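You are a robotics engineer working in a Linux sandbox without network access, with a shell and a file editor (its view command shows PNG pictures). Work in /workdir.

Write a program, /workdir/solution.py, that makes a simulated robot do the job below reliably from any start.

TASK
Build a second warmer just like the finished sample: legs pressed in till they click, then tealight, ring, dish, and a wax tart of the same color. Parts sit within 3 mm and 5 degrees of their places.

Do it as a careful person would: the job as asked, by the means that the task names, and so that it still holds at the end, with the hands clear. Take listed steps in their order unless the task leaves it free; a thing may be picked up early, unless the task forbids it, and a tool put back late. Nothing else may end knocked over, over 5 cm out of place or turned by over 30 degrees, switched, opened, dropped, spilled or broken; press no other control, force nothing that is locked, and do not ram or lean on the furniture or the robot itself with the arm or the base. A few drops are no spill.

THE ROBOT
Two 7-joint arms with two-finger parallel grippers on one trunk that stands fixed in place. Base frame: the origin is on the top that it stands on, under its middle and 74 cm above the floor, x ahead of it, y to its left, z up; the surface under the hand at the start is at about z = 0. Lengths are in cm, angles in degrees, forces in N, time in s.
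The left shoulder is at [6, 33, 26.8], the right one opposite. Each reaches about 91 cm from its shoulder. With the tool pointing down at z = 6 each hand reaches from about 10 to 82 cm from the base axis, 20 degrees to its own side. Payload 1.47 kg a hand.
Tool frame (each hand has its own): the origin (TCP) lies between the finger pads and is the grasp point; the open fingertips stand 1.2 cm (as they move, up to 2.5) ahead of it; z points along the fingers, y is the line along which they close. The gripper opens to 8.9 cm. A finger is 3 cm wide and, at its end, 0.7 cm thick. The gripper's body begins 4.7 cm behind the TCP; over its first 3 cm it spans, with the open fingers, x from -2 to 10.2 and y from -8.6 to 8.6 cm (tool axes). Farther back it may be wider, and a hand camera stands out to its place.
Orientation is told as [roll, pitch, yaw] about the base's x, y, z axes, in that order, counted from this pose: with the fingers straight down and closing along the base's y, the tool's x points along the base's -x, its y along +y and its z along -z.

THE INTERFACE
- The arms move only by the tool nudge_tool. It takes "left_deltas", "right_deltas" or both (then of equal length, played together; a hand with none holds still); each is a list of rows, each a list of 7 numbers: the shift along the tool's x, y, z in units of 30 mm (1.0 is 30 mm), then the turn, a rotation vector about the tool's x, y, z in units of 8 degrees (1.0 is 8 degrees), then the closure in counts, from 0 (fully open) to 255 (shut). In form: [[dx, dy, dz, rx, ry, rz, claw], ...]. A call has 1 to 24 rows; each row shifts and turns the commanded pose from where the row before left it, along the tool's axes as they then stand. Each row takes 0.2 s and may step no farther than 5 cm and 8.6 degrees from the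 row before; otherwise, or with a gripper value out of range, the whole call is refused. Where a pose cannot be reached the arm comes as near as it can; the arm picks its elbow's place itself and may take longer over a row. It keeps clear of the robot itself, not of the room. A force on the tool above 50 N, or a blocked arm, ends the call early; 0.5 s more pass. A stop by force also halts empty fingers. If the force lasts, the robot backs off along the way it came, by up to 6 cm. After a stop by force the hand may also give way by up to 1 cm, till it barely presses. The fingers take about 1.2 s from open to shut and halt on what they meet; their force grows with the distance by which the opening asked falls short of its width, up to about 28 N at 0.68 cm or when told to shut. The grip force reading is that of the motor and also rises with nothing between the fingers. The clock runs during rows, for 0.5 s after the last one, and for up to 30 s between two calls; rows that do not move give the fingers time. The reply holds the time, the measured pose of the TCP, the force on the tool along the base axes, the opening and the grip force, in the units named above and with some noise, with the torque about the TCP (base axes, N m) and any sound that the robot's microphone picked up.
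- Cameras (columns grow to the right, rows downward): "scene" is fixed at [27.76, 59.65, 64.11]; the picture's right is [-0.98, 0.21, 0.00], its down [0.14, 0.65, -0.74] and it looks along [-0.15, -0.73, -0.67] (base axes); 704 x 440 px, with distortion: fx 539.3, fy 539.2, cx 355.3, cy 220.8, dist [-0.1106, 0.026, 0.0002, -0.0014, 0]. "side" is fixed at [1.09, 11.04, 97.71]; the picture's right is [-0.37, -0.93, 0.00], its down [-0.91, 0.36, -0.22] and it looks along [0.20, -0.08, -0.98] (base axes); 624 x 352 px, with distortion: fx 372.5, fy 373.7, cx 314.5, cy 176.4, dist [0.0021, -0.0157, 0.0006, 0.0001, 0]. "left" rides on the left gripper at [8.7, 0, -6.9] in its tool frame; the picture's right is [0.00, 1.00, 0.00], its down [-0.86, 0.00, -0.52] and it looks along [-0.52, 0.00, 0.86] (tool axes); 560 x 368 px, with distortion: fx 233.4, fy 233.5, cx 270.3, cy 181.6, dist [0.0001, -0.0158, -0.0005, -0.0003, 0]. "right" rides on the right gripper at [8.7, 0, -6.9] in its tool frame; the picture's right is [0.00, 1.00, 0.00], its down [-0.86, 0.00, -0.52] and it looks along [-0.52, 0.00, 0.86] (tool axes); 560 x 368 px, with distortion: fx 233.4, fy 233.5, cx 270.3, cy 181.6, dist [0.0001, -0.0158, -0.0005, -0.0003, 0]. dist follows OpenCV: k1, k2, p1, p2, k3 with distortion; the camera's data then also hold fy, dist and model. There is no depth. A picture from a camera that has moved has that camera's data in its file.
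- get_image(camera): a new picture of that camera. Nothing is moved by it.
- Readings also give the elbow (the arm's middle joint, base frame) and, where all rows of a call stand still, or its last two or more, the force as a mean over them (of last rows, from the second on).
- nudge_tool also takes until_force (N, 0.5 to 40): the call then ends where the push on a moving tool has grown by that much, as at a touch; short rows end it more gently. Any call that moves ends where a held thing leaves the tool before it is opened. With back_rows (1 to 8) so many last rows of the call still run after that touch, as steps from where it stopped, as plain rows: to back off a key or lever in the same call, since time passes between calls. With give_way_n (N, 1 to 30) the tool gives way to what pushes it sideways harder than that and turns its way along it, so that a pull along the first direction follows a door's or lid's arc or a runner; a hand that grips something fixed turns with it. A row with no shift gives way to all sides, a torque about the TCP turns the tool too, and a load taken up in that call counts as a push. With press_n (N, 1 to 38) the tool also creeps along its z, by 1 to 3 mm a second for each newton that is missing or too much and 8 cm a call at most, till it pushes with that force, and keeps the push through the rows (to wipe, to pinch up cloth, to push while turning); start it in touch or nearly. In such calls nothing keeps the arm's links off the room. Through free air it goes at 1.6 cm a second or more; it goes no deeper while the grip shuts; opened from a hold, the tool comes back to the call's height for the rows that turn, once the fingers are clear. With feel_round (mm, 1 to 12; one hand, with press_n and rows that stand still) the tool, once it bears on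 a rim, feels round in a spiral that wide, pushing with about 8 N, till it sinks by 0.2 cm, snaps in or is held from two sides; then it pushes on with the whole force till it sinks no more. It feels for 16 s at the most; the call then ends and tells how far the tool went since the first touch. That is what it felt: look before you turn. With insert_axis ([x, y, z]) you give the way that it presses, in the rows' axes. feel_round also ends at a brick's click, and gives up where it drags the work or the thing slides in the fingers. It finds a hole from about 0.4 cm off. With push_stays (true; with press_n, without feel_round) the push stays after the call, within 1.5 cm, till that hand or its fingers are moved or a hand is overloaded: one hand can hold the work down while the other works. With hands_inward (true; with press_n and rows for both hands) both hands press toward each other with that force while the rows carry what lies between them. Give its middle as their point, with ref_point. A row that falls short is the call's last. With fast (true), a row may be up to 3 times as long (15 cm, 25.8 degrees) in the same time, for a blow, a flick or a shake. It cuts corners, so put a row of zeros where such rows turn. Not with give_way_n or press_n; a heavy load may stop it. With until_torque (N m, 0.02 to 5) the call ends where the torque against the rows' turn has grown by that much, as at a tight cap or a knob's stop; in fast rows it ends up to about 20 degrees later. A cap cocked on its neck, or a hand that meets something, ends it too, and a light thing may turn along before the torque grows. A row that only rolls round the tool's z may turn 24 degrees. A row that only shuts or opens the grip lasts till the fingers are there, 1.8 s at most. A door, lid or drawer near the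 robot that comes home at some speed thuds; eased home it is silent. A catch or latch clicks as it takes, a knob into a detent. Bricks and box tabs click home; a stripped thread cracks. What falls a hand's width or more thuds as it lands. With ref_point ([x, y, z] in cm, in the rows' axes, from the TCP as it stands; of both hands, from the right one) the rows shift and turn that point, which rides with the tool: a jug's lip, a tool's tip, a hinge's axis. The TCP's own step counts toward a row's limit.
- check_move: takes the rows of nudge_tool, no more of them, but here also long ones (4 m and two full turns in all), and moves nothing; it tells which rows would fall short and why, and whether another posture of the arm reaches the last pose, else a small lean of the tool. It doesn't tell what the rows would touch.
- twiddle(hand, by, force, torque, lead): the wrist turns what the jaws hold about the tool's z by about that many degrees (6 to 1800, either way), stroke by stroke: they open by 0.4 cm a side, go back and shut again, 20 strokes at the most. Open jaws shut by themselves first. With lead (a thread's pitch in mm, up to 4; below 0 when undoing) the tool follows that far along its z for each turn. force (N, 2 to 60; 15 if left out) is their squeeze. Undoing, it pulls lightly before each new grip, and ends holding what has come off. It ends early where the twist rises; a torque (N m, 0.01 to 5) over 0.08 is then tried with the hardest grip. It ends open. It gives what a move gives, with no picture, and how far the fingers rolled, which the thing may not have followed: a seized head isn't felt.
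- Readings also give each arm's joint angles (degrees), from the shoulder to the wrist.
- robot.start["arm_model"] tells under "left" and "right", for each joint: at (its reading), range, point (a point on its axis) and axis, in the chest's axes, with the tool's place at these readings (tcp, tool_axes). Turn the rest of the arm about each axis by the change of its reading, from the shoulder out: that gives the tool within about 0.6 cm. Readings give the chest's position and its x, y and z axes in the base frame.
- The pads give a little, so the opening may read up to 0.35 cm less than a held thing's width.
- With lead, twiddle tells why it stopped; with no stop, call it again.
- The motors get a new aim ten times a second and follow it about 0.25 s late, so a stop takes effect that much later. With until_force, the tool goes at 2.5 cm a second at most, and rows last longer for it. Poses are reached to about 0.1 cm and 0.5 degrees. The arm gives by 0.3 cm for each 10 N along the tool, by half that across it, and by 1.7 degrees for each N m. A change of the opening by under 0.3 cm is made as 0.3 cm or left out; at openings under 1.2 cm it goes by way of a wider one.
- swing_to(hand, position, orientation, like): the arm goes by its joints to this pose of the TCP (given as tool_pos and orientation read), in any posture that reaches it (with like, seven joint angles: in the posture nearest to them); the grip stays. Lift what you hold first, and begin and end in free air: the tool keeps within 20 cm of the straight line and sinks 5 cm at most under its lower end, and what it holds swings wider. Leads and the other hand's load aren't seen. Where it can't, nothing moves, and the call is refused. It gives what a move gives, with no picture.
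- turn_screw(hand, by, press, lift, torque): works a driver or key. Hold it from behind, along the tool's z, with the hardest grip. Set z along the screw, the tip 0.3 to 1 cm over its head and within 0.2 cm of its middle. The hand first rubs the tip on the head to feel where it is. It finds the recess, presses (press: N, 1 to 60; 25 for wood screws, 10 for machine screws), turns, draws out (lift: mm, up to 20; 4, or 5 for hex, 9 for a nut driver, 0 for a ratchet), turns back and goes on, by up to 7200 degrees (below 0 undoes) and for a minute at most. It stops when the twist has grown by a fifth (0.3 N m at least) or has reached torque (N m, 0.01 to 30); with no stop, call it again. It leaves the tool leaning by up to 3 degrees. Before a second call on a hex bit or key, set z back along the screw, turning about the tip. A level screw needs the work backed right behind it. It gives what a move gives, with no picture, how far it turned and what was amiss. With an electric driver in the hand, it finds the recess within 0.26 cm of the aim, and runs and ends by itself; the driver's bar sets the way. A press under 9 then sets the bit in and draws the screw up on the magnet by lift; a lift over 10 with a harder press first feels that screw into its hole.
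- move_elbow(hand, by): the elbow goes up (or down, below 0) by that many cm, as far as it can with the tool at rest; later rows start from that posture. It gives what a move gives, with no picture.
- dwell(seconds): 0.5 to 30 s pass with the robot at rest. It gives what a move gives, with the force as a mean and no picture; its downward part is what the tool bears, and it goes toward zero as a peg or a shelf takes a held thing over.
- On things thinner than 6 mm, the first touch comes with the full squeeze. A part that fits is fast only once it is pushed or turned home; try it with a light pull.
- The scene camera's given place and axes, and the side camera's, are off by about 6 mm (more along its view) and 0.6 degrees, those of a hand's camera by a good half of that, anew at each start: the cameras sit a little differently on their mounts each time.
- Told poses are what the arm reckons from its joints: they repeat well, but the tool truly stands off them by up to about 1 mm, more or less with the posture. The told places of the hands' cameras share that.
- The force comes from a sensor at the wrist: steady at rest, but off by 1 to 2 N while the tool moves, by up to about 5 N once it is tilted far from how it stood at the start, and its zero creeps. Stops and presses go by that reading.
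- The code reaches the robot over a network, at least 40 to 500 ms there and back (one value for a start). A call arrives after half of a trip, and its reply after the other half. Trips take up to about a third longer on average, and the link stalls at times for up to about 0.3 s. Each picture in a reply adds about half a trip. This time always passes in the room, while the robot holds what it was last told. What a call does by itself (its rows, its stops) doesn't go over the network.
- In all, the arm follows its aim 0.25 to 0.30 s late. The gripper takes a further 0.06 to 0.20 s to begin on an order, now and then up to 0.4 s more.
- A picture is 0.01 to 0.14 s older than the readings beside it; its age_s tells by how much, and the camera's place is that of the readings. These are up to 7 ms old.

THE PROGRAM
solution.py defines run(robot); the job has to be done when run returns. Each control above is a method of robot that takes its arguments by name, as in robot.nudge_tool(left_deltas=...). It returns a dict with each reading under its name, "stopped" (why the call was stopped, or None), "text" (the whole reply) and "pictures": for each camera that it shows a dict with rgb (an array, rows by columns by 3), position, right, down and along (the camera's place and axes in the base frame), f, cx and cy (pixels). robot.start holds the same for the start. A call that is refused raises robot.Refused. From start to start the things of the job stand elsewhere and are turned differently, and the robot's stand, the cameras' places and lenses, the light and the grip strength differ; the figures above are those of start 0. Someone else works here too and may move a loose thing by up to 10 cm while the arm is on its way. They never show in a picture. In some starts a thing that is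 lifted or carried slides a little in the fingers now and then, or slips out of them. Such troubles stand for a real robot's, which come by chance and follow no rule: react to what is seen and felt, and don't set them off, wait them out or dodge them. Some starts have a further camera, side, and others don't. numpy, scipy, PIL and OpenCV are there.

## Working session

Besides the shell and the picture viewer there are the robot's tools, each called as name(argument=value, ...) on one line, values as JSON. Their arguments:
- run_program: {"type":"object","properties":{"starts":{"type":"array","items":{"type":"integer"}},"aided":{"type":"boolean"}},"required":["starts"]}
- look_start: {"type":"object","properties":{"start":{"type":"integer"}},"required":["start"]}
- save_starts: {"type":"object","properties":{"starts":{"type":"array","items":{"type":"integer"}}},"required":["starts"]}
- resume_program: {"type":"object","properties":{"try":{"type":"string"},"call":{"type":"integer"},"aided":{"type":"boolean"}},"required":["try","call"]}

Start 0 reads:
t: 0.0
left_tool_pos: [34.44, 18.67, 34.71]
left_orientation: [0.0, 0.0, 0.0]
left_ft_force: [0.0, 0.0, 0.0]
left_wrist_torque: [0.0, 0.0, 0.0]
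left_gripper_width: 8.87
left_grasp_force: 0.1
left_joint angles: [60.6, -34.9, -23.9, 125.5, -13.4, 87.1, -138.6]
left_elbow: [1.61, 45.21, 53.6]
right_tool_pos: [38.31, -8.34, 33.23]
right_orientation: [0.1, 0.0, -0.1]
right_ft_force: [0.0, 0.0, 0.0]
right_wrist_torque: [0.0, 0.0, 0.0]
right_gripper_width: 8.87
right_grasp_force: 0.1
right_joint angles: [43.9, -14.2, -5.7, 114.6, -1.4, 79.5, -141.3]
right_elbow: [4.81, -34.89, 56.51]
chest position: [-0.02, -0.01, 26.82]
chest axes: [[1.0, 0.0, 0.0], [0.0, 1.0, 0.0], [0.0, 0.0, 1.0]]
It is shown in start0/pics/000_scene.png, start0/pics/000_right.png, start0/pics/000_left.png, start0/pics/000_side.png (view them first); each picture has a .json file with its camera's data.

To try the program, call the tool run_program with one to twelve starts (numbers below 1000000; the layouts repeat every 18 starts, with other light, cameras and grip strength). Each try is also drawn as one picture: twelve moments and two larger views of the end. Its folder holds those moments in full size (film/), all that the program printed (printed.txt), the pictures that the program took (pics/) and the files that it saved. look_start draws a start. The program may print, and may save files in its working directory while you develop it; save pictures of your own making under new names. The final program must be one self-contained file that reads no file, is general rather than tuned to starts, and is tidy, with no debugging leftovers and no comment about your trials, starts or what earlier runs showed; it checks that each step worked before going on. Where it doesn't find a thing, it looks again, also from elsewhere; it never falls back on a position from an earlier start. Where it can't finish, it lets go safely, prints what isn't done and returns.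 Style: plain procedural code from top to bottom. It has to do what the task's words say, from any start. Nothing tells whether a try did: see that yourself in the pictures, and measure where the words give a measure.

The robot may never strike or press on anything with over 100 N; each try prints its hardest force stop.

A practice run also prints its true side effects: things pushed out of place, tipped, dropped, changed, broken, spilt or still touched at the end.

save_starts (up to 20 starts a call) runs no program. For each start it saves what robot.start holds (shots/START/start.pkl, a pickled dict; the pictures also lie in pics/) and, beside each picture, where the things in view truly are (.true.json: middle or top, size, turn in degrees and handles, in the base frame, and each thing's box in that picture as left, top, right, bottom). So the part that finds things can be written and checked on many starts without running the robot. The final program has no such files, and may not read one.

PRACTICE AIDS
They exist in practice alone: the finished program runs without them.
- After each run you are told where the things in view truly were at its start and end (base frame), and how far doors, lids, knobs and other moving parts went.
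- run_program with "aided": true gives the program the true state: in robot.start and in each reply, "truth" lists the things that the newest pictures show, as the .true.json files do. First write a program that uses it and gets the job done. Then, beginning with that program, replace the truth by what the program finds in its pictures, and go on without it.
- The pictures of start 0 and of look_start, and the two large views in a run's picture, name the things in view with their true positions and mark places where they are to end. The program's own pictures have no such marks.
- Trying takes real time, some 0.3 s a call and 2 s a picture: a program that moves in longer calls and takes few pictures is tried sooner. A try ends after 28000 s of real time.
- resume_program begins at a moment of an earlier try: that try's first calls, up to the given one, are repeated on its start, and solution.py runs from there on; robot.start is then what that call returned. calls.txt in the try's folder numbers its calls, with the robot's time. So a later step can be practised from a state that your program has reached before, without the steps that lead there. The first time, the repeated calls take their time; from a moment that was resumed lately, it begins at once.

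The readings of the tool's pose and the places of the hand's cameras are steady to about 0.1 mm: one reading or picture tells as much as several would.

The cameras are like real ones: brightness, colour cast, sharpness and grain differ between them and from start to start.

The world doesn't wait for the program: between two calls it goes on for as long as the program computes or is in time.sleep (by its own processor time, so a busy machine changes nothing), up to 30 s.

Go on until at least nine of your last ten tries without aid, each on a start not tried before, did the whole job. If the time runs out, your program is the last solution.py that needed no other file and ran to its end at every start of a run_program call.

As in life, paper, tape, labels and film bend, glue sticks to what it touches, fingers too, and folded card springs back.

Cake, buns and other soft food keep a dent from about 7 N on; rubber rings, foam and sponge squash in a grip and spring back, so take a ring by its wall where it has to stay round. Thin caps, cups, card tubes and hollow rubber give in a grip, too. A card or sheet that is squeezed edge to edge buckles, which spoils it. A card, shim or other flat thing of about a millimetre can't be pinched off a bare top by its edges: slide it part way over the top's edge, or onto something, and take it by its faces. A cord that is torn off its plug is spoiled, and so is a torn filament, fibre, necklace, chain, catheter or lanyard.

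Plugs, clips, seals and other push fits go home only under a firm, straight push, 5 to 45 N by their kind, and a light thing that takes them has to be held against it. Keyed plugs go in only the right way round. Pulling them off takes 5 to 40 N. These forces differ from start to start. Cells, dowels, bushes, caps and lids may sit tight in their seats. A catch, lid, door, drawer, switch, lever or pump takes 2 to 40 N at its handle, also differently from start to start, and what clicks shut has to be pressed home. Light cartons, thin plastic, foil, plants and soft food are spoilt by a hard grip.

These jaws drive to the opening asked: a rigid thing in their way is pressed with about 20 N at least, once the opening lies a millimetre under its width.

```bash
cd /workdir; ls -laR . | head -50; for f in start0/pics/*.json; do echo $f; cat $f; echo; done; nproc; free -g; python3 -c "import cv2, scipy, numpy; print(cv2.__version__, scipy.__version__, numpy.__version__)"; python3 --version; pip list 2>/dev/null | head -50
```

```text
.:
total 16
drwxr-xr-x  4 agent agent 4096 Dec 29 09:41 .
drwxr-xr-x 22 root  root  4096 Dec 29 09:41 ..
drwxr-xr-x  2 agent agent 4096 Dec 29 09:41 pics
drwxr-xr-x  3 agent agent 4096 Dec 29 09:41 start0

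./pics:
total 8
drwxr-xr-x 2 agent agent 4096 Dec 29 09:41 .
drwxr-xr-x 4 agent agent 4096 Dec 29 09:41 ..

./start0:
total 12
drwxr-xr-x 3 agent agent 4096 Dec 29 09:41 .
drwxr-xr-x 4 agent agent 4096 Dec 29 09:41 ..
drwxr-xr-x 2 agent agent 4096 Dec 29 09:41 pics

./start0/pics:
total 1364
drwxr-xr-x 2 agent agent   4096 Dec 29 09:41 .
drwxr-xr-x 3 agent agent   4096 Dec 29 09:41 ..
-rw-r--r-- 1 agent agent    273 Jan  1  1970 000_left.json
-rw-r--r-- 1 agent agent 307385 Jan  1  1970 000_left.png
-rw-r--r-- 1 agent agent    270 Jan  1  1970 000_right.json
-rw-r--r-- 1 agent agent 273295 Jan  1  1970 000_right.png
-rw-r--r-- 1 agent agent    272 Jan  1  1970 000_scene.json
-rw-r--r-- 1 agent agent 491865 Jan  1  1970 000_scene.png
-rw-r--r-- 1 agent agent    272 Jan  1  1970 000_side.json
-rw-r--r-- 1 agent agent 290315 Jan  1  1970 000_side.png
start0/pics/000_left.json
{"position": [25.87, 18.71, 41.68], "right": [-0.0002, 1.0, 0.0007], "down": [0.8561, -0.0001, 0.5168], "along": [0.5168, 0.0007, -0.8561], "f": 233.4, "cx": 270.3, "cy": 181.6, "fy": 233.5, "dist": [0.0001, -0.0158, -0.0005, -0.0003, 0], "model": "radial", "age_s": 0.042}
start0/pics/000_right.json
{"position": [29.65, -8.37, 40.15], "right": [0.0016, 1.0, 0.0019], "down": [0.8559, -0.0024, 0.517], "along": [0.517, 0.0008, -0.8559], "f": 233.4, "cx": 270.3, "cy": 181.6, "fy": 233.5, "dist": [0.0001, -0.0158, -0.0005, -0.0003, 0], "model": "radial", "age_s": 0.021}
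start0/pics/000_scene.json
{"position": [27.76, 59.65, 64.11], "right": [-0.9782, 0.2079, 0.0], "down": [0.139, 0.6542, -0.7434], "along": [-0.1545, -0.7272, -0.6688], "f": 539.3, "cx": 355.3, "cy": 220.8, "fy": 539.2, "dist": [-0.1106, 0.026, 0.0002, -0.0014, 0], "model": "radial", "age_s": 0.044}
start0/pics/000_side.json
{"position": [1.09, 11.04, 97.71], "right": [-0.3738, -0.9275, 0.0], "down": [-0.9057, 0.365, -0.2154], "along": [0.1998, -0.0805, -0.9765], "f": 372.5, "cx": 314.5, "cy": 176.4, "fy": 373.7, "dist": [0.0021, -0.0157, 0.0006, 0.0001, 0], "model": "radial", "age_s": 0.066}
2
               total        used        free      shared  buff/cache   available
Mem:               3           0           3           0           0           3
Swap:              0           0           0
4.12.0 1.16.1 2.3.5
Python 3.13.15
```

View /workdir/start0/pics/000_scene.png

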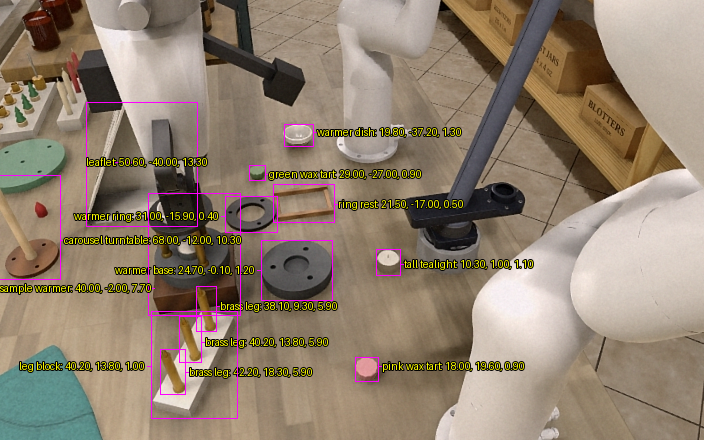

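View /workdir/start0/pics/000_right.png

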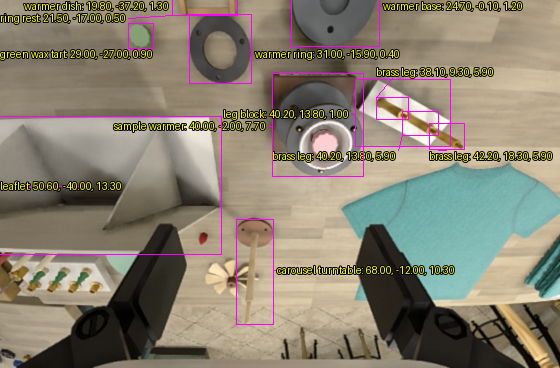

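View /workdir/start0/pics/000_left.png

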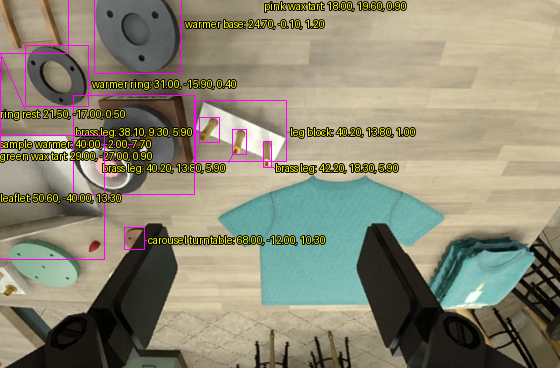

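View /workdir/start0/pics/000_side.png

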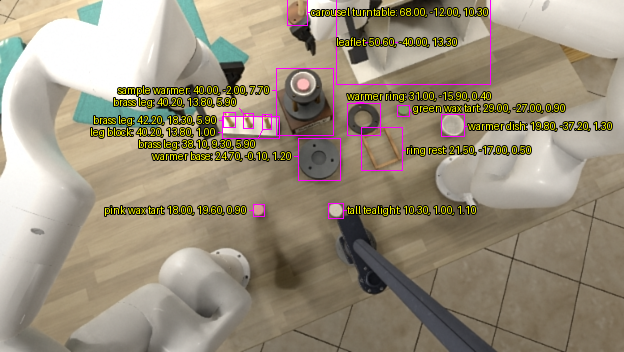

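save_starts(starts=[0,1,2,3,4,5,6,7,8,9,10,11,12,13,14,15,16,17])

```text
shots/0: start.pkl, pics/000_scene.true.json, pics/000_right.true.json, pics/000_left.true.json, pics/000_side.true.json
shots/1: start.pkl, pics/000_scene.true.json, pics/000_right.true.json, pics/000_left.true.json, pics/000_side.true.json
shots/2: start.pkl, pics/000_scene.true.json, pics/000_right.true.json, pics/000_left.true.json, pics/000_side.true.json
shots/3: start.pkl, pics/000_scene.true.json, pics/000_right.true.json, pics/000_left.true.json, pics/000_side.true.json
shots/4: start.pkl, pics/000_scene.true.json, pics/000_right.true.json, pics/000_left.true.json, pics/000_side.true.json
shots/5: start.pkl, pics/000_scene.true.json, pics/000_right.true.json, pics/000_left.true.json, pics/000_side.true.json
shots/6: start.pkl, pics/000_scene.true.json, pics/000_right.true.json, pics/000_left.true.json, pics/000_side.true.json
shots/7: start.pkl, pics/000_scene.true.json, pics/000_right.true.json, pics/000_left.true.json, pics/000_side.true.json
shots/8: start.pkl, pics/000_scene.true.json, pics/000_right.true.json, pics/000_left.true.json, pics/000_side.true.json
shots/9: start.pkl, pics/000_scene.true.json, pics/000_right.true.json, pics/000_left.true.json, pics/000_side.true.json
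shots/10: start.pkl, pics/000_scene.true.json, pics/000_right.true.json, pics/000_left.true.json, pics/000_side.true.json
shots/11: start.pkl, pics/000_scene.true.json, pics/000_right.true.json, pics/000_left.true.json, pics/000_side.true.json
shots/12: start.pkl, pics/000_scene.true.json, pics/000_right.true.json, pics/000_left.true.json, pics/000_side.true.json
shots/13: start.pkl, pics/000_scene.true.json, pics/000_right.true.json, pics/000_left.true.json, pics/000_side.true.json
shots/14: start.pkl, pics/000_scene.true.json, pics/000_right.true.json, pics/000_left.true.json, pics/000_side.true.json
shots/15: start.pkl, pics/000_scene.true.json, pics/000_right.true.json, pics/000_left.true.json, pics/000_side.true.json
shots/16: start.pkl, pics/000_scene.true.json, pics/000_right.true.json, pics/000_left.true.json, pics/000_side.true.json
shots/17: start.pkl, pics/000_scene.true.json, pics/000_right.true.json, pics/000_left.true.json, pics/000_side.true.json
```

```bash
cd /workdir; ls -R shots/0; cat shots/0/pics/000_side.true.json; echo; python3 -c "
import pickle
d=pickle.load(open('shots/0/start.pkl','rb'))
for k,v in d.items():
    if k=='pictures':
        for c,p in v.items(): print(c,{a:(b if a!='rgb' else b.shape) for a,b in p.items()})
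    else: print(k,repr(v))
"
```

```text
shots/0:
pics
start.pkl

shots/0/pics:
000_left.json
000_left.png
000_left.true.json
000_right.json
000_right.png
000_right.true.json
000_scene.json
000_scene.png
000_scene.true.json
000_side.json
000_side.png
000_side.true.json
{"time_s": 0.0, "things": [{"name": "warmer base", "centre": [24.7, -0.1, 1.2], "size": [11.0, 11.0, 2.4], "yaw": -92.0, "tilt": 0, "foot_top_z": [0.0, 2.4], "box": [298, 138, 340, 180]}, {"name": "tall tealight", "centre": [10.3, 1.0, 1.1], "size": [3.8, 3.8, 2.1], "yaw": -114.0, "tilt": 0, "foot_top_z": [0.0, 2.1], "box": [328, 203, 343, 218]}, {"name": "warmer ring", "centre": [31.0, -15.9, 0.4], "size": [9.0, 9.0, 0.8], "yaw": 140.0, "tilt": 0, "foot_top_z": [0.0, 0.8], "box": [347, 103, 380, 135]}, {"name": "warmer dish", "centre": [19.8, -37.2, 1.3], "size": [6.0, 6.0, 2.6], "yaw": -32.0, "tilt": 0, "foot_top_z": [0.0, 2.6], "box": [441, 114, 464, 136]}, {"name": "pink wax tart", "centre": [18.0, 19.6, 0.9], "size": [3.0, 3.0, 1.7], "yaw": -168.0, "tilt": 0, "foot_top_z": [0.0, 1.7], "box": [253, 204, 264, 216]}, {"name": "brass leg", "centre": [42.2, 18.3, 5.9], "size": [1.6, 1.6, 9.2], "yaw": -115.0, "tilt": 0, "foot_top_z": [1.3, 10.5], "box": [223, 112, 235, 127]}, {"name": "brass leg", "centre": [40.2, 13.8, 5.9], "size": [1.6, 1.6, 9.2], "yaw": -115.0, "tilt": 0, "foot_top_z": [1.3, 10.5], "box": [243, 113, 253, 128]}, {"name": "brass leg", "centre": [38.1, 9.3, 5.9], "size": [1.6, 1.6, 9.2], "yaw": -115.0, "tilt": 0, "foot_top_z": [1.3, 10.5], "box": [262, 114, 271, 129]}, {"name": "sample warmer", "centre": [40.0, -2.0, 7.7], "size": [12.0, 12.0, 15.4], "yaw": -90.0, "tilt": 0, "foot_top_z": [0.0, 15.4], "box": [276, 68, 333, 135]}, {"name": "leg block", "centre": [40.2, 13.8, 1.0], "size":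 [15.0, 5.0, 2.0], "yaw": -115.0, "tilt": 0, "foot_top_z": [0.0, 2.0], "box": [222, 116, 279, 138]}, {"name": "ring rest", "centre": [21.5, -17.0, 0.5], "size": [7.6, 10.0, 1.0], "yaw": -90.0, "tilt": 0, "foot_top_z": [0.0, 1.0], "box": [361, 127, 402, 170]}, {"name": "green wax tart", "centre": [29.0, -27.0, 0.9], "size": [3.0, 3.0, 1.7], "yaw": -90.0, "tilt": 0, "foot_top_z": [0.0, 1.7], "box": [397, 105, 409, 116]}, {"name": "carousel turntable", "centre": [68.0, -12.0, 10.3], "size": [8.6, 8.6, 20.6], "yaw": 90.0, "tilt": 0, "foot_top_z": [0.0, 20.6], "box": [287, -3, 307, 25]}, {"name": "leaflet", "centre": [50.6, -40.0, 13.3], "size": [42.0, 19.3, 26.5], "yaw": 90.0, "tilt": 0, "foot_top_z": [0.0, 26.5], "box": [336, -3, 490, 84]}]}
stopped None
text 't: 0.0\nleft_tool_pos: [34.44, 18.67, 34.71]\nleft_orientation: [0.0, 0.0, 0.0]\nleft_ft_force: [0.0, 0.0, 0.0]\nleft_wrist_torque: [0.0, 0.0, 0.0]\nleft_gripper_width: 8.87\nleft_grasp_force: 0.1\nleft_joint angles: [60.6, -34.9, -23.9, 125.5, -13.4, 87.1, -138.6]\nleft_elbow: [1.61, 45.21, 53.6]\nright_tool_pos: [38.31, -8.34, 33.23]\nright_orientation: [0.1, 0.0, -0.1]\nright_ft_force: [0.0, 0.0, 0.0]\nright_wrist_torque: [0.0, 0.0, 0.0]\nright_gripper_width: 8.87\nright_grasp_force: 0.1\nright_joint angles: [43.9, -14.2, -5.7, 114.6, -1.4, 79.5, -141.3]\nright_elbow: [4.81, -34.89, 56.51]\nchest position: [-0.02, -0.01, 26.82]\nchest axes: [[1.0, 0.0, 0.0], [0.0, 1.0, 0.0], [0.0, 0.0, 1.0]]'
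t 0.0
left_tool_pos [34.44, 18.67, 34.71]
left_orientation [0.0, 0.0, 0.0]
left_ft_force [0.0, 0.0, 0.0]
left_wrist_torque [0.0, 0.0, 0.0]
left_gripper_width 8.87
left_grasp_force 0.1
left_joint angles [60.6, -34.9, -23.9, 125.5, -13.4, 87.1, -138.6]
left_elbow [1.61, 45.21, 53.6]
right_tool_pos [38.31, -8.34, 33.23]
right_orientation [0.1, 0.0, -0.1]
right_ft_force [0.0, 0.0, 0.0]
right_wrist_torque [0.0, 0.0, 0.0]
right_gripper_width 8.87
right_grasp_force 0.1
right_joint angles [43.9, -14.2, -5.7, 114.6, -1.4, 79.5, -141.3]
right_elbow [4.81, -34.89, 56.51]
chest position [-0.02, -0.01, 26.82]
chest axes [[1.0, 0.0, 0.0], [0.0, 1.0, 0.0], [0.0, 0.0, 1.0]]
scene {'position': array([27.76, 59.65, 64.11]), 'right': array([-0.9782,  0.2079,  0.    ]), 'down': array([ 0.139 ,  0.6542, -0.7434]), 'along': array([-0.1545, -0.7272, -0.6688]), 'f': 539.3, 'cx': 355.3, 'cy': 220.8, 'fy': 539.2, 'dist': array([-0.1106,  0.026 ,  0.0002, -0.0014,  0.    ]), 'model': 'radial', 'age_s': 0.044, 'rgb': (440, 704, 3)}
right {'position': array([29.65, -8.37, 40.15]), 'right': array([0.0016, 1.    , 0.0019]), 'down': array([ 0.8559, -0.0024,  0.517 ]), 'along': array([ 5.170e-01,  8.000e-04, -8.559e-01]), 'f': 233.4, 'cx': 270.3, 'cy': 181.6, 'fy': 233.5, 'dist': array([ 0.0001, -0.0158, -0.0005, -0.0003,  0.    ]), 'model': 'radial', 'age_s': 0.021, 'rgb': (368, 560, 3)}
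left {'position': array([25.87, 18.71, 41.68]), 'right': array([-2.e-04,  1.e+00,  7.e-04]), 'down': array([ 8.561e-01, -1.000e-04,  5.168e-01]), 'along': array([ 5.168e-01,  7.000e-04, -8.561e-01]), 'f': 233.4, 'cx': 270.3, 'cy': 181.6, 'fy': 233.5, 'dist': array([ 0.0001, -0.0158, -0.0005, -0.0003,  0.    ]), 'model': 'radial', 'age_s': 0.042, 'rgb': (368, 560, 3)}
side {'position': array([ 1.09, 11.04, 97.71]), 'right': array([-0.3738, -0.9275,  0.    ]), 'down': array([-0.9057,  0.365 , -0.2154]), 'along': array([ 0.1998, -0.0805, -0.9765]), 'f': 372.5, 'cx': 314.5, 'cy': 176.4, 'fy': 373.7, 'dist': array([ 0.0021, -0.0157,  0.0006,  0.0001,  0.    ]), 'model': 'radial', 'age_s': 0.066, 'rgb': (352, 624, 3)}
arm_model {'left': {'at': [60.63, -34.85, -23.87, 125.47, -13.39, 87.07, -138.62], 'range': [[-175.0, 175.0], [-116.0, 118.0], [-175.0, 175.0], [-3.0, 181.0], [-175.0, 175.0], [-95.0, 178.0], [-175.0, 175.0]], 'point': [[6.0, 33.0, 0.0], [6.0, 33.0, 0.0], [-2.21, 47.59, 24.05], [1.57, 45.2, 26.79], [28.72, 23.69, 32.59], [28.72, 23.69, 32.59], [34.43, 18.66, 22.89]], 'axis': [[0.0, 0.0, -1.0], [0.8715, 0.4904, 0.0], [0.2802, -0.498, -0.8206], [0.6341, 0.7379, -0.2313], [-0.7496, 0.66, 0.0506], [0.6608, 0.7505, -0.0001], [-0.0004, 0.0004, 1.0]], 'slides': [False, False, False, False, False, False, False], 'tcp': [34.43, 18.66, 7.91], 'tool_axes': [[-1.0, -0.0002, -0.0004], [-0.0002, 1.0, -0.0004], [0.0004, -0.0004, -1.0]]}, 'right': {'at': [43.92, -14.22, -5.72, 114.61, -1.4, 79.51, -141.28], 'range': [[-175.0, 175.0], [-116.0, 118.0], [-175.0, 175.0], [-3.0, 181.0], [-175.0, 175.0], [-95.0, 178.0], [-175.0, 175.0]], 'point': [[6.0, -33.0, 0.0], [6.0, -33.0, 0.0], [0.81, -37.99, 28.41], [4.82, -34.86, 29.69], [32.36, -13.1, 31.1], [32.36, -13.1, 31.1], [38.3, -8.35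, 21.4]], 'axis': [[0.0, 0.0, 1.0], [-0.6936, 0.7204, 0.0], [-0.177, -0.1704, 0.9693], [-0.6206, 0.7838, 0.0245], [0.7683, 0.6139, -0.1813], [-0.6242, 0.7813, 0.0005], [0.0003, 0.0009, -1.0]], 'slides': [False, False, False, False, False, False, False], 'tcp': [38.3, -8.34, 6.42], 'tool_axes': [[-1.0, 0.0016, -0.0003], [0.0016, 1.0, 0.0009], [0.0003, 0.0009, -1.0]]}}
```

```bash
cd /workdir; python3 -c "
import json,glob
for s in range(18):
    T={}
    for f in glob.glob(f'shots/{s}/pics/*.true.json'):
        d=json.load(open(f))
        L=d if isinstance(d,list) else d.get('things',d)
        for t in L:
            T[(t['name'],str(t.get('middle',t.get('top'))))]=t
    print('---',s)
    for k in sorted(T): print({a:b for a,b in T[k].items() if a!='box'})
" | head -150
```

```text
--- 0
{'name': 'brass leg', 'centre': [38.1, 9.3, 5.9], 'size': [1.6, 1.6, 9.2], 'yaw': -115.0, 'tilt': 0, 'foot_top_z': [1.3, 10.5]}
{'name': 'carousel turntable', 'centre': [68.0, -12.0, 10.3], 'size': [8.6, 8.6, 20.6], 'yaw': 90.0, 'tilt': 0, 'foot_top_z': [0.0, 20.6]}
{'name': 'green wax tart', 'centre': [29.0, -27.0, 0.9], 'size': [3.0, 3.0, 1.7], 'yaw': -90.0, 'tilt': 0, 'foot_top_z': [0.0, 1.7]}
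{'name': 'leaflet', 'centre': [50.6, -40.0, 13.3], 'size': [42.0, 19.3, 26.5], 'yaw': 90.0, 'tilt': 0, 'foot_top_z': [0.0, 26.5]}
{'name': 'leg block', 'centre': [40.2, 13.8, 1.0], 'size': [15.0, 5.0, 2.0], 'yaw': -115.0, 'tilt': 0, 'foot_top_z': [0.0, 2.0]}
{'name': 'pink wax tart', 'centre': [18.0, 19.6, 0.9], 'size': [3.0, 3.0, 1.7], 'yaw': -168.0, 'tilt': 0, 'foot_top_z': [0.0, 1.7]}
{'name': 'ring rest', 'centre': [21.5, -17.0, 0.5], 'size': [7.6, 10.0, 1.0], 'yaw': -90.0, 'tilt': 0, 'foot_top_z': [0.0, 1.0]}
{'name': 'sample warmer', 'centre': [40.0, -2.0, 7.7], 'size': [12.0, 12.0, 15.4], 'yaw': -90.0, 'tilt': 0, 'foot_top_z': [0.0, 15.4]}
{'name': 'tall tealight', 'centre': [10.3, 1.0, 1.1], 'size': [3.8, 3.8, 2.1], 'yaw': -114.0, 'tilt': 0, 'foot_top_z': [0.0, 2.1]}
{'name': 'warmer base', 'centre': [24.7, -0.1, 1.2], 'size': [11.0, 11.0, 2.4], 'yaw': -92.0, 'tilt': 0, 'foot_top_z': [0.0, 2.4]}
{'name': 'warmer dish', 'centre': [19.8, -37.2, 1.3], 'size': [6.0, 6.0, 2.6], 'yaw': -32.0, 'tilt': 0, 'foot_top_z': [0.0, 2.6]}
{'name': 'warmer ring', 'centre': [31.0, -15.9, 0.4], 'size': [9.0, 9.0, 0.8], 'yaw': 140.0, 'tilt': 0, 'foot_top_z': [0.0, 0.8]}
--- 1
{'name': 'brass leg', 'centre': [36.0, 9.3, 5.9], 'size': [1.6, 1.6, 9.2], 'yaw': -115.0, 'tilt': 0, 'foot_top_z': [1.3, 10.5]}
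{'name': 'carousel turntable', 'centre': [73.0, -12.0, 10.3], 'size': [8.6, 8.6, 20.6], 'yaw': 90.0, 'tilt': 0, 'foot_top_z': [0.0, 20.6]}
{'name': 'green wax tart', 'centre': [34.0, -27.0, 0.9], 'size': [3.0, 3.0, 1.7], 'yaw': -90.0, 'tilt': 0, 'foot_top_z': [0.0, 1.7]}
{'name': 'leaflet', 'centre': [55.6, -40.0, 13.3], 'size': [42.0, 19.3, 26.5], 'yaw': 90.0, 'tilt': 0, 'foot_top_z': [0.0, 26.5]}
{'name': 'leg block', 'centre': [38.2, 13.8, 1.0], 'size': [15.0, 5.0, 2.0], 'yaw': -115.0, 'tilt': 0, 'foot_top_z': [0.0, 2.0]}
{'name': 'pink wax tart', 'centre': [11.8, 22.4, 0.9], 'size': [3.0, 3.0, 1.7], 'yaw': 76.0, 'tilt': 0, 'foot_top_z': [0.0, 1.7]}
{'name': 'sample warmer', 'centre': [45.0, -2.0, 7.7], 'size': [12.0, 12.0, 15.4], 'yaw': -90.0, 'tilt': 0, 'foot_top_z': [0.0, 15.4]}
{'name': 'tall tealight', 'centre': [32.1, 29.4, 1.1], 'size': [3.8, 3.8, 2.1], 'yaw': -25.0, 'tilt': 0, 'foot_top_z': [0.0, 2.1]}
{'name': 'teal party t-shirt', 'centre': [76.4, 33.0, 0.2], 'corners': [[99.5, 49.7, 0.2], [64.9, 58.2, 0.3], [64.9, 7.8, 0.3], [99.5, 16.4, 0.2]], 'top_z': 0.8, 'own_corners': [[99.5, 49.7, 0.2], [99.5, 16.4, 0.2], [64.9, 7.8, 0.3], [64.9, 58.2, 0.3]], 'lies_open': 1.0, 'neck': [56.1, 33.0, 0.2]}
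{'name': 'warmer base', 'centre': [18.3, 2.1, 1.2], 'size': [11.0, 11.0, 2.4], 'yaw': -124.0, 'tilt': 0, 'foot_top_z': [0.0, 2.4]}
{'name': 'warmer dish', 'centre': [21.6, -31.1, 1.3], 'size': [6.0, 6.0, 2.6], 'yaw': -26.0, 'tilt': 0, 'foot_top_z': [0.0, 2.6]}
{'name': 'warmer ring', 'centre': [18.7, -15.7, 1.4], 'size': [9.0, 9.0, 0.8], 'yaw': 92.0, 'tilt': 0, 'foot_top_z': [1.0, 1.8]}
--- 2
{'name': 'brass leg', 'centre': [41.4, 13.6, 5.9], 'size': [1.6, 1.6, 9.2], 'yaw': -87.0, 'tilt': 0, 'foot_top_z': [1.3, 10.5]}
{'name': 'carousel turntable', 'centre': [73.0, -7.0, 10.3], 'size': [8.6, 8.6, 20.6], 'yaw': 90.0, 'tilt': 0, 'foot_top_z': [0.0, 20.6]}
{'name': 'green wax tart', 'centre': [34.0, -22.0, 0.9], 'size': [3.0, 3.0, 1.7], 'yaw': -90.0, 'tilt': 0, 'foot_top_z': [0.0, 1.7]}
{'name': 'leaflet', 'centre': [55.6, -35.0, 13.3], 'size': [42.0, 19.3, 26.5], 'yaw': 90.0, 'tilt': 0, 'foot_top_z': [0.0, 26.5]}
{'name': 'leg block', 'centre': [41.1, 18.6, 1.0], 'size': [15.0, 5.0, 2.0], 'yaw': -87.0, 'tilt': 0, 'foot_top_z': [0.0, 2.0]}
{'name': 'pink wax tart', 'centre': [29.3, 20.9, 0.9], 'size': [3.0, 3.0, 1.7], 'yaw': -52.0, 'tilt': 0, 'foot_top_z': [0.0, 1.7]}
{'name': 'ring rest', 'centre': [26.5, -12.0, 0.5], 'size': [7.6, 10.0, 1.0], 'yaw': -90.0, 'tilt': 0, 'foot_top_z': [0.0, 1.0]}
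{'name': 'sample warmer', 'centre': [45.0, 3.0, 7.7], 'size': [12.0, 12.0, 15.4], 'yaw': -90.0, 'tilt': 0, 'foot_top_z': [0.0, 15.4]}
{'name': 'tall tealight', 'centre': [22.6, 36.2, 1.1], 'size': [3.8, 3.8, 2.1], 'yaw': 14.0, 'tilt': 0, 'foot_top_z': [0.0, 2.1]}
{'name': 'teal party t-shirt', 'centre': [76.4, 38.0, 0.2], 'corners': [[99.5, 54.7, 0.2], [64.9, 63.2, 0.3], [64.9, 12.8, 0.3], [99.5, 21.4, 0.2]], 'top_z': 0.8, 'own_corners': [[99.5, 54.7, 0.2], [99.5, 21.4, 0.2], [64.9, 12.8, 0.3], [64.9, 63.2, 0.3]], 'lies_open': 1.0, 'neck': [56.1, 38.0, 0.2]}
{'name': 'warmer base', 'centre': [16.4, 3.3, 1.2], 'size': [11.0, 11.0, 2.4], 'yaw': -58.0, 'tilt': 0, 'foot_top_z': [0.0, 2.4]}
{'name': 'warmer dish', 'centre': [8.4, -15.3, 1.3], 'size': [6.0, 6.0, 2.6], 'yaw': 156.0, 'tilt': 0, 'foot_top_z': [0.0, 2.6]}
{'name': 'warmer ring', 'centre': [37.1, -13.1, 0.4], 'size': [9.0, 9.0, 0.8], 'yaw': -82.0, 'tilt': 0, 'foot_top_z': [0.0, 0.8]}
--- 3
{'name': 'brass leg', 'centre': [36.1, 5.6, 5.9], 'size': [1.6, 1.6, 9.2], 'yaw': -98.0, 'tilt': 0, 'foot_top_z': [1.3, 10.5]}
{'name': 'carousel base', 'centre': [81.0, -50.0, 0.9], 'size': [16.8, 16.8, 1.8], 'yaw': 90.0, 'tilt': 0, 'foot_top_z': [0.0, 1.8]}
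{'name': 'carousel turntable', 'centre': [73.0, -22.0, 10.3], 'size': [8.6, 8.6, 20.6], 'yaw': 90.0, 'tilt': 0, 'foot_top_z': [0.0, 20.6]}
{'name': 'fan wheel', 'centre': [89.0, -28.5, 1.4], 'size': [14.2, 14.2, 2.8], 'yaw': 90.0, 'tilt': 0, 'foot_top_z': [0.0, 2.8]}
{'name': 'green wax tart', 'centre': [34.0, -37.0, 0.9], 'size': [3.0, 3.0, 1.7], 'yaw': -90.0, 'tilt': 0, 'foot_top_z': [0.0, 1.7]}
{'name': 'leaflet', 'centre': [55.6, -50.0, 13.3], 'size': [42.0, 19.3, 26.5], 'yaw': 90.0, 'tilt': 0, 'foot_top_z': [0.0, 26.5]}
{'name': 'leg block', 'centre': [36.8, 10.6, 1.0], 'size': [15.0, 5.0, 2.0], 'yaw': -98.0, 'tilt': 0, 'foot_top_z': [0.0, 2.0]}
{'name': 'pink wax tart', 'centre': [20.5, 1.0, 0.9], 'size': [3.0, 3.0, 1.7], 'yaw': -171.0, 'tilt': 0, 'foot_top_z': [0.0, 1.7]}
{'name': 'ring rest', 'centre': [30.6, -26.0, 0.5], 'size': [7.6, 10.0, 1.0], 'yaw': -108.0, 'tilt': 0, 'foot_top_z': [0.0, 1.0]}
{'name': 'sample warmer', 'centre': [45.0, -12.0, 7.7], 'size': [12.0, 12.0, 15.4], 'yaw': -90.0, 'tilt': 0, 'foot_top_z': [0.0, 15.4]}
{'name': 'tall tealight', 'centre': [12.2, -13.5, 1.1], 'size': [3.8, 3.8, 2.1], 'yaw': 13.0, 'tilt': 0, 'foot_top_z': [0.0, 2.1]}
{'name': 'warmer base', 'centre': [27.5, -9.9, 1.2], 'size': [11.0, 11.0, 2.4], 'yaw': -90.0, 'tilt': 0, 'foot_top_z': [0.0, 2.4]}
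{'name': 'warmer dish', 'centre': [6.5, -22.6, 1.3], 'size': [6.0, 6.0, 2.6], 'yaw': -130.0, 'tilt': 0, 'foot_top_z': [0.0, 2.6]}
{'name': 'warmer ring', 'centre': [35.2, -26.4, 1.4], 'size': [9.0, 9.0, 0.8], 'yaw': -135.0, 'tilt': 0, 'foot_top_z': [1.0, 1.8]}
--- 4
{'name': 'brass leg', 'centre': [31.9, -26.6, 5.9], 'size': [1.6, 1.6, 9.2], 'yaw': -41.0, 'tilt': 0, 'foot_top_z': [1.3, 10.5]}
{'name': 'leg block', 'centre': [28.1, -23.3, 1.0], 'size': [15.0, 5.0, 2.0], 'yaw': -41.0, 'tilt': 0, 'foot_top_z': [0.0, 2.0]}
{'name': 'pink wax tart', 'centre': [39.1, -6.9, 0.9], 'size': [3.0, 3.0, 1.7], 'yaw': 101.0, 'tilt': 0, 'foot_top_z': [0.0, 1.7]}
{'name': 'ring rest', 'centre': [55.5, -46.3, 0.5], 'size': [7.6, 10.0, 1.0], 'yaw': -45.0, 'tilt': 0, 'foot_top_z': [0.0, 1.0]}
{'name': 'sample warmer', 'centre': [58.0, -22.6, 7.7], 'size': [12.0, 12.0, 15.4], 'yaw': -45.0, 'tilt': 0, 'foot_top_z': [0.0, 15.4]}
{'name': 'tall tealight', 'centre': [22.0, -43.9, 1.1], 'size': [3.8, 3.8, 2.1], 'yaw': -139.0, 'tilt': 0, 'foot_top_z': [0.0, 2.1]}
{'name': 'teal party t-shirt', 'centre': [55.4, 24.3, 0.2], 'corners': [[60.0, 52.5, 0.2], [29.5, 34.0, 0.3], [65.1, -1.7, 0.3], [83.6, 28.9, 0.2]], 'top_z': 0.8, 'own_corners': [[60.0, 52.5, 0.2], [83.6, 28.9, 0.2], [65.1, -1.7, 0.3], [29.5, 34.0, 0.3]], 'lies_open': 1.0, 'neck': [41.1, 10.0, 0.2]}
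{'name': 'warmer base', 'centre': [45.2, -37.7, 1.2], 'size': [11.0, 11.0, 2.4], 'yaw': -5.0, 'tilt': 0, 'foot_top_z': [0.0, 2.4]}
{'name': 'warmer dish', 'centre': [53.6, -70.4, 1.3], 'size': [6.0, 6.0, 2.6], 'yaw': 140.0, 'tilt': 0, 'foot_top_z': [0.0, 2.6]}
{'name': 'warmer ring', 'centre': [41.5, -55.6, 0.4], 'size': [9.0, 9.0, 0.8], 'yaw': 140.0, 'tilt': 0, 'foot_top_z': [0.0, 0.8]}
--- 5
{'name': 'brass leg', 'centre': [31.0, -10.7, 5.9], 'size': [1.6, 1.6, 9.2], 'yaw': -36.0, 'tilt': 0, 'foot_top_z': [1.3, 10.5]}
{'name': 'carousel turntable', 'centre': [77.8, -2.8, 10.3], 'size': [8.6, 8.6, 20.6], 'yaw': 135.0, 'tilt': 0, 'foot_top_z': [0.0, 20.6]}
{'name': 'green wax tart', 'centre': [60.8, -41.0, 0.9], 'size': [3.0, 3.0, 1.7], 'yaw': -45.0, 'tilt': 0, 'foot_top_z': [0.0, 1.7]}
{'name': 'leg block', 'centre': [26.9, -7.8, 1.0], 'size': [15.0, 5.0, 2.0], 'yaw': -36.0, 'tilt': 0, 'foot_top_z': [0.0, 2.0]}
{'name': 'pink wax tart', 'centre': [17.8, -26.1, 0.9], 'size': [3.0, 3.0, 1.7], 'yaw': 37.0, 'tilt': 0, 'foot_top_z': [0.0, 1.7]}
{'name': 'ring rest', 'centre': [48.4, -39.3, 0.5], 'size': [7.6, 10.0, 1.0], 'yaw': -45.0, 'tilt': 0, 'foot_top_z': [0.0, 1.0]}
{'name': 'sample warmer', 'centre': [50.9, -15.6, 7.7], 'size': [12.0, 12.0, 15.4], 'yaw': -45.0, 'tilt': 0, 'foot_top_z': [0.0, 15.4]}
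{'name': 'tall tealight', 'centre': [15.3, -0.1, 1.1], 'size': [3.8, 3.8, 2.1], 'yaw': 92.0, 'tilt': 0, 'foot_top_z': [0.0, 2.1]}
{'name': 'warmer base', 'centre': [34.3, -32.7, 1.2], 'size': [11.0, 11.0, 2.4], 'yaw': -53.0, 'tilt': 0, 'foot_top_z': [0.0, 2.4]}
{'name': 'warmer dish', 'centre': [41.7, -49.6, 1.3], 'size': [6.0, 6.0, 2.6], 'yaw': 112.0, 'tilt': 0, 'foot_top_z': [0.0, 2.6]}
{'name': 'warmer ring', 'centre': [54.3, -61.9, 0.4], 'size': [9.0, 9.0, 0.8], 'yaw': 153.0, 'tilt': 0, 'foot_top_z': [0.0, 0.8]}
--- 6
{'name': 'brass leg', 'centre': [36.6, 5.5, 5.9], 'size': [1.6, 1.6, 9.2], 'yaw': -59.0, 'tilt': 0, 'foot_top_z': [1.3, 10.5]}
{'name': 'green wax tart', 'centre': [34.0, -32.0, 0.9], 'size': [3.0, 3.0, 1.7], 'yaw': -90.0, 'tilt': 0, 'foot_top_z': [0.0, 1.7]}
{'name': 'leaflet', 'centre': [55.6, -45.0, 13.3], 'size': [42.0, 19.3, 26.5], 'yaw': 90.0, 'tilt': 0, 'foot_top_z': [0.0, 26.5]}
{'name': 'leg block', 'centre': [34.0, 9.8, 1.0], 'size': [15.0, 5.0, 2.0], 'yaw': -59.0, 'tilt': 0, 'foot_top_z': [0.0, 2.0]}
{'name': 'pink wax tart', 'centre': [19.8, 20.6, 0.9], 'size': [3.0, 3.0, 1.7], 'yaw': 132.0, 'tilt': 0, 'foot_top_z': [0.0, 1.7]}
{'name': 'ring rest', 'centre': [23.3, -24.2, 0.5], 'size': [7.6, 10.0, 1.0], 'yaw': -86.0, 'tilt': 0, 'foot_top_z': [0.0, 1.0]}
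{'name': 'sample warmer', 'centre': [45.0, -7.0, 7.7], 'size': [12.0, 12.0, 15.4], 'yaw': -90.0, 'tilt': 0, 'foot_top_z': [0.0, 15.4]}
{'name': 'tall tealight', 'centre': [12.7, 17.7, 1.1], 'size': [3.8, 3.8, 2.1], 'yaw': 4.0, 'tilt': 0, 'foot_top_z': [0.0, 2.1]}
{'name': 'warmer base', 'centre': [16.9, -6.2, 1.2], 'size': [11.0, 11.0, 2.4], 'yaw': 153.0, 'tilt': 0, 'foot_top_z': [0.0, 2.4]}
{'name': 'warmer dish', 'centre': [31.5, -46.9, 1.3], 'size': [6.0, 6.0, 2.6], 'yaw': 176.0, 'tilt': 0, 'foot_top_z': [0.0, 2.6]}
{'name': 'warmer ring', 'centre': [27.9, -23.1, 1.4], 'size': [9.0, 9.0, 0.8], 'yaw': 174.0, 'tilt': 0, 'foot_top_z': [1.0, 1.8]}
--- 7
{'name': 'brass leg', 'centre': [30.4, 0.6, 5.9], 'size': [1.6, 1.6, 9.2], 'yaw': -94.0, 'tilt': 0, 'foot_top_z': [1.3, 10.5]}
{'name': 'green wax tart', 'centre': [34.0, -42.0, 0.9], 'size': [3.0, 3.0, 1.7], 'yaw': -90.0, 'tilt': 0, 'foot_top_z': [0.0, 1.7]}
{'name': 'leaflet', 'centre': [55.6, -55.0, 13.3], 'size': [42.0, 19.3, 26.5], 'yaw': 90.0, 'tilt': 0, 'foot_top_z': [0.0, 26.5]}
{'name': 'leg block', 'centre': [30.8, 5.6, 1.0], 'size': [15.0, 5.0, 2.0], 'yaw': -94.0, 'tilt': 0, 'foot_top_z': [0.0, 2.0]}
{'name': 'pink wax tart', 'centre': [41.3, -6.2, 0.9], 'size': [3.0, 3.0, 1.7], 'yaw': -91.0, 'tilt': 0, 'foot_top_z': [0.0, 1.7]}
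{'name': 'ring rest', 'centre': [31.6, -31.0, 0.5], 'size': [7.6, 10.0, 1.0], 'yaw': -106.0, 'tilt': 0, 'foot_top_z': [0.0, 1.0]}
{'name': 'sample warmer', 'centre': [45.0, -17.0, 7.7], 'size': [12.0, 12.0, 15.4], 'yaw': -90.0, 'tilt': 0, 'foot_top_z': [0.0, 15.4]}
{'name': 'tall tealight', 'centre': [9.3, 9.0, 1.1], 'size': [3.8, 3.8, 2.1], 'yaw': -33.0, 'tilt': 0, 'foot_top_z': [0.0, 2.1]}
{'name': 'warmer base', 'centre': [30.2, -13.8, 1.2], 'size': [11.0, 11.0, 2.4], 'yaw': -88.0, 'tilt': 0, 'foot_top_z': [0.0, 2.4]}
{'name': 'warmer dish', 'centre': [25.9, -47.6, 1.3], 'size': [6.0, 6.0, 2.6], 'yaw': -96.0, 'tilt': 0, 'foot_top_z': [0.0, 2.6]}
{'name': 'warmer ring', 'centre': [35.5, -32.8, 1.4], 'size': [9.0, 9.0, 0.8], 'yaw': 84.0, 'tilt': 0, 'foot_top_z': [1.0, 1.8]}
--- 8
{'name': 'brass leg', 'centre': [42.4, 6.0, 5.9], 'size': [1.6, 1.6, 9.2], 'yaw': -102.0, 'tilt': 0, 'foot_top_z': [1.3, 10.5]}
{'name': 'carousel turntable', 'centre': [73.0, -17.0, 10.3], 'size': [8.6, 8.6, 20.6], 'yaw': 90.0, 'tilt': 0, 'foot_top_z': [0.0, 20.6]}
{'name': 'green wax tart', 'centre': [34.0, -32.0, 0.9], 'size': [3.0, 3.0, 1.7], 'yaw': -90.0, 'tilt': 0, 'foot_top_z': [0.0, 1.7]}
{'name': 'leaflet', 'centre': [55.6, -45.0, 13.3], 'size': [42.0, 19.3, 26.5], 'yaw': 90.0, 'tilt': 0, 'foot_top_z': [0.0, 26.5]}
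{'name': 'leg block', 'centre': [43.4, 10.9, 1.0], 'size': [15.0, 5.0, 2.0], 'yaw': -102.0, 'tilt': 0, 'foot_top_z': [0.0, 2.0]}
{'name': 'pink wax tart', 'centre': [31.4, 26.8, 0.9], 'size': [3.0, 3.0, 1.7], 'yaw': -143.0, 'tilt': 0, 'foot_top_z': [0.0, 1.7]}
{'name': 'ring rest', 'centre': [26.5, -22.0, 0.5], 'size': [7.6, 10.0, 1.0], 'yaw': -90.0, 'tilt': 0, 'foot_top_z': [0.0, 1.0]}
{'name': 'sample warmer', 'centre': [45.0, -7.0, 7.7], 'size': [12.0, 12.0, 15.4], 'yaw': -90.0, 'tilt': 0, 'foot_top_z': [0.0, 15.4]}
{'name': 'tall tealight', 'centre': [13.8, 11.5, 1.1], 'size': [3.8, 3.8, 2.1], 'yaw': -139.0, 'tilt': 0, 'foot_top_z': [0.0, 2.1]}
{'name': 'teal party t-shirt', 'centre': [76.4, 28.0, 0.2], 'corners': [[99.5, 44.7, 0.2], [64.9, 53.2, 0.3], [64.9, 2.8, 0.3], [99.5, 11.4, 0.2]], 'top_z': 0.8, 'own_corners': [[99.5, 44.7, 0.2], [99.5, 11.4, 0.2], [64.9, 2.8, 0.3], [64.9, 53.2, 0.3]], 'lies_open': 1.0, 'neck': [56.1, 28.0, 0.2]}
{'name': 'warmer base', 'centre': [16.5, -3.7, 1.2], 'size': [11.0, 11.0, 2.4], 'yaw': -40.0, 'tilt': 0, 'foot_top_z': [0.0, 2.4]}
{'name': 'warmer dish', 'centre': [10.5, -19.3, 1.3], 'size': [6.0, 6.0, 2.6], 'yaw': 126.0, 'tilt': 0, 'foot_top_z': [0.0, 2.6]}
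{'name': 'warmer ring', 'centre': [27.1, -21.0, 1.4], 'size': [9.0, 9.0, 0.8], 'yaw': 50.0, 'tilt': 0, 'foot_top_z': [1.0, 1.8]}
--- 9
{'name': 'brass leg', 'centre': [33.6, 10.5, 5.9], 'size': [1.6, 1.6, 9.2], 'yaw': -96.0, 'tilt': 0, 'foot_top_z': [1.3, 10.5]}
{'name': 'carousel turntable', 'centre': [73.0, -12.0, 10.3], 'size': [8.6, 8.6, 20.6], 'yaw': 90.0, 'tilt': 0, 'foot_top_z': [0.0, 20.6]}
{'name': 'green wax tart', 'centre': [34.0, -27.0, 0.9], 'size': [3.0, 3.0, 1.7], 'yaw': -90.0, 'tilt': 0, 'foot_top_z': [0.0, 1.7]}
{'name': 'leaflet', 'centre': [55.6, -40.0, 13.3], 'size': [42.0, 19.3, 26.5], 'yaw': 90.0, 'tilt': 0, 'foot_top_z': [0.0, 26.5]}
{'name': 'leg block', 'centre': [34.1, 15.5, 1.0], 'size': [15.0, 5.0, 2.0], 'yaw': -96.0, 'tilt': 0, 'foot_top_z': [0.0, 2.0]}
{'name': 'pink wax tart', 'centre': [24.1, 16.6, 0.9], 'size': [3.0, 3.0, 1.7], 'yaw': -165.0, 'tilt': 0, 'foot_top_z': [0.0, 1.7]}
{'name': 'ring rest', 'centre': [26.5, -17.0, 0.5], 'size': [7.6, 10.0, 1.0], 'yaw': -90.0, 'tilt': 0, 'foot_top_z': [0.0, 1.0]}
{'name': 'sample warmer', 'centre': [45.0, -2.0, 7.7], 'size': [12.0, 12.0, 15.4], 'yaw': -90.0, 'tilt': 0, 'foot_top_z': [0.0, 15.4]}
{'name': 'tall tealight', 'centre': [46.2, 10.4, 1.1], 'size': [3.8, 3.8, 2.1], 'yaw': 165.0, 'tilt': 0, 'foot_top_z': [0.0, 2.1]}
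{'name': 'warmer base', 'centre': [19.1, 4.6, 1.2], 'size': [11.0, 11.0, 2.4], 'yaw': -39.0, 'tilt': 0, 'foot_top_z': [0.0, 2.4]}
{'name': 'warmer dish', 'centre': [17.4, -29.9, 1.3], 'size': [6.0, 6.0, 2.6], 'yaw': -34.0, 'tilt': 0, 'foot_top_z': [0.0, 2.6]}
{'name': 'warmer ring', 'centre': [19.3, -13.5, 1.0], 'size': [9.0, 9.0, 0.8], 'yaw': 46.0, 'tilt': 8, 'foot_top_z': [-0.3, 2.3]}
--- 10
{'name': 'brass leg', 'centre': [35.6, 21.3, 5.9], 'size': [1.6, 1.6, 9.2], 'yaw': -101.0, 'tilt': 0, 'foot_top_z': [1.3, 10.5]}
{'name': 'green wax tart', 'centre': [34.0, -22.0, 0.9], 'size': [3.0, 3.0, 1.7], 'yaw': -90.0, 'tilt': 0, 'foot_top_z': [0.0, 1.7]}
{'name': 'leaflet', 'centre': [55.6, -35.0, 13.3], 'size': [42.0, 19.3, 26.5], 'yaw': 90.0, 'tilt': 0, 'foot_top_z': [0.0, 26.5]}
{'name': 'leg block', 'centre': [36.6, 26.2, 1.0], 'size': [15.0, 5.0, 2.0], 'yaw': -101.0, 'tilt': 0, 'foot_top_z': [0.0, 2.0]}
{'name': 'pink wax tart', 'centre': [18.9, 18.7, 0.9], 'size': [3.0, 3.0, 1.7], 'yaw': -1.0, 'tilt': 0, 'foot_top_z': [0.0, 1.7]}
{'name': 'ring rest', 'centre': [26.5, -12.0, 0.5], 'size': [7.6, 10.0, 1.0], 'yaw': -90.0, 'tilt': 0, 'foot_top_z': [0.0, 1.0]}
{'name': 'sample warmer', 'centre': [45.0, 3.0, 7.7], 'size': [12.0, 12.0, 15.4], 'yaw': -90.0, 'tilt': 0, 'foot_top_z': [0.0, 15.4]}
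{'name': 'tall tealight', 'centre': [25.1, 7.9, 1.1], 'size': [3.8, 3.8, 2.1], 'yaw': 4.0, 'tilt': 0, 'foot_top_z': [0.0, 2.1]}
{'name': 'warmer base', 'centre': [22.7, -28.5, 1.2], 'size': [11.0, 11.0, 2.4], 'yaw': 145.0, 'tilt': 0, 'foot_top_z': [0.0, 2.4]}
{'name': 'warmer dish', 'centre': [9.9, 9.1, 1.3], 'size': [6.0, 6.0, 2.6], 'yaw': -162.0, 'tilt': 0, 'foot_top_z': [0.0, 2.6]}
{'name': 'warmer ring', 'centre': [14.9, -14.9, 0.4], 'size': [9.0, 9.0, 0.8], 'yaw': 88.0, 'tilt': 0, 'foot_top_z': [0.0, 0.8]}
--- 11
{'name': 'brass leg', 'centre': [35.0, 6.5, 5.9], 'size': [1.6, 1.6, 9.2], 'yaw': -79.0, 'tilt': 0, 'foot_top_z': [1.3, 10.5]}
{'name': 'carousel turntable', 'centre': [73.0, -22.0, 10.3], 'size': [8.6, 8.6, 20.6], 'yaw': 90.0, 'tilt': 0, 'foot_top_z': [0.0, 20.6]}
{'name': 'green wax tart', 'centre': [34.0, -37.0, 0.9], 'size': [3.0, 3.0, 1.7], 'yaw': -90.0, 'tilt': 0, 'foot_top_z': [0.0, 1.7]}
{'name': 'leaflet', 'centre': [55.6, -50.0, 13.3], 'size': [42.0, 19.3, 26.5], 'yaw': 90.0, 'tilt': 0, 'foot_top_z': [0.0, 26.5]}
{'name': 'leg block', 'centre': [34.0, 11.4, 1.0], 'size': [15.0, 5.0, 2.0], 'yaw': -79.0, 'tilt': 0, 'foot_top_z': [0.0, 2.0]}
{'name': 'pink wax tart', 'centre': [52.5, 12.6, 0.9], 'size': [3.0, 3.0, 1.7], 'yaw': -79.0, 'tilt': 0, 'foot_top_z': [0.0, 1.7]}
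{'name': 'ring rest', 'centre': [26.5, -27.0, 0.5], 'size': [7.6, 10.0, 1.0], 'yaw': -90.0, 'tilt': 0, 'foot_top_z': [0.0, 1.0]}
{'name': 'sample warmer', 'centre': [45.0, -12.0, 7.7], 'size': [12.0, 12.0, 15.4], 'yaw': -90.0, 'tilt': 0, 'foot_top_z': [0.0, 15.4]}Exception ignored on flushing sys.stdout:
BrokenPipeError: [Errno 32] Broken pipe
```

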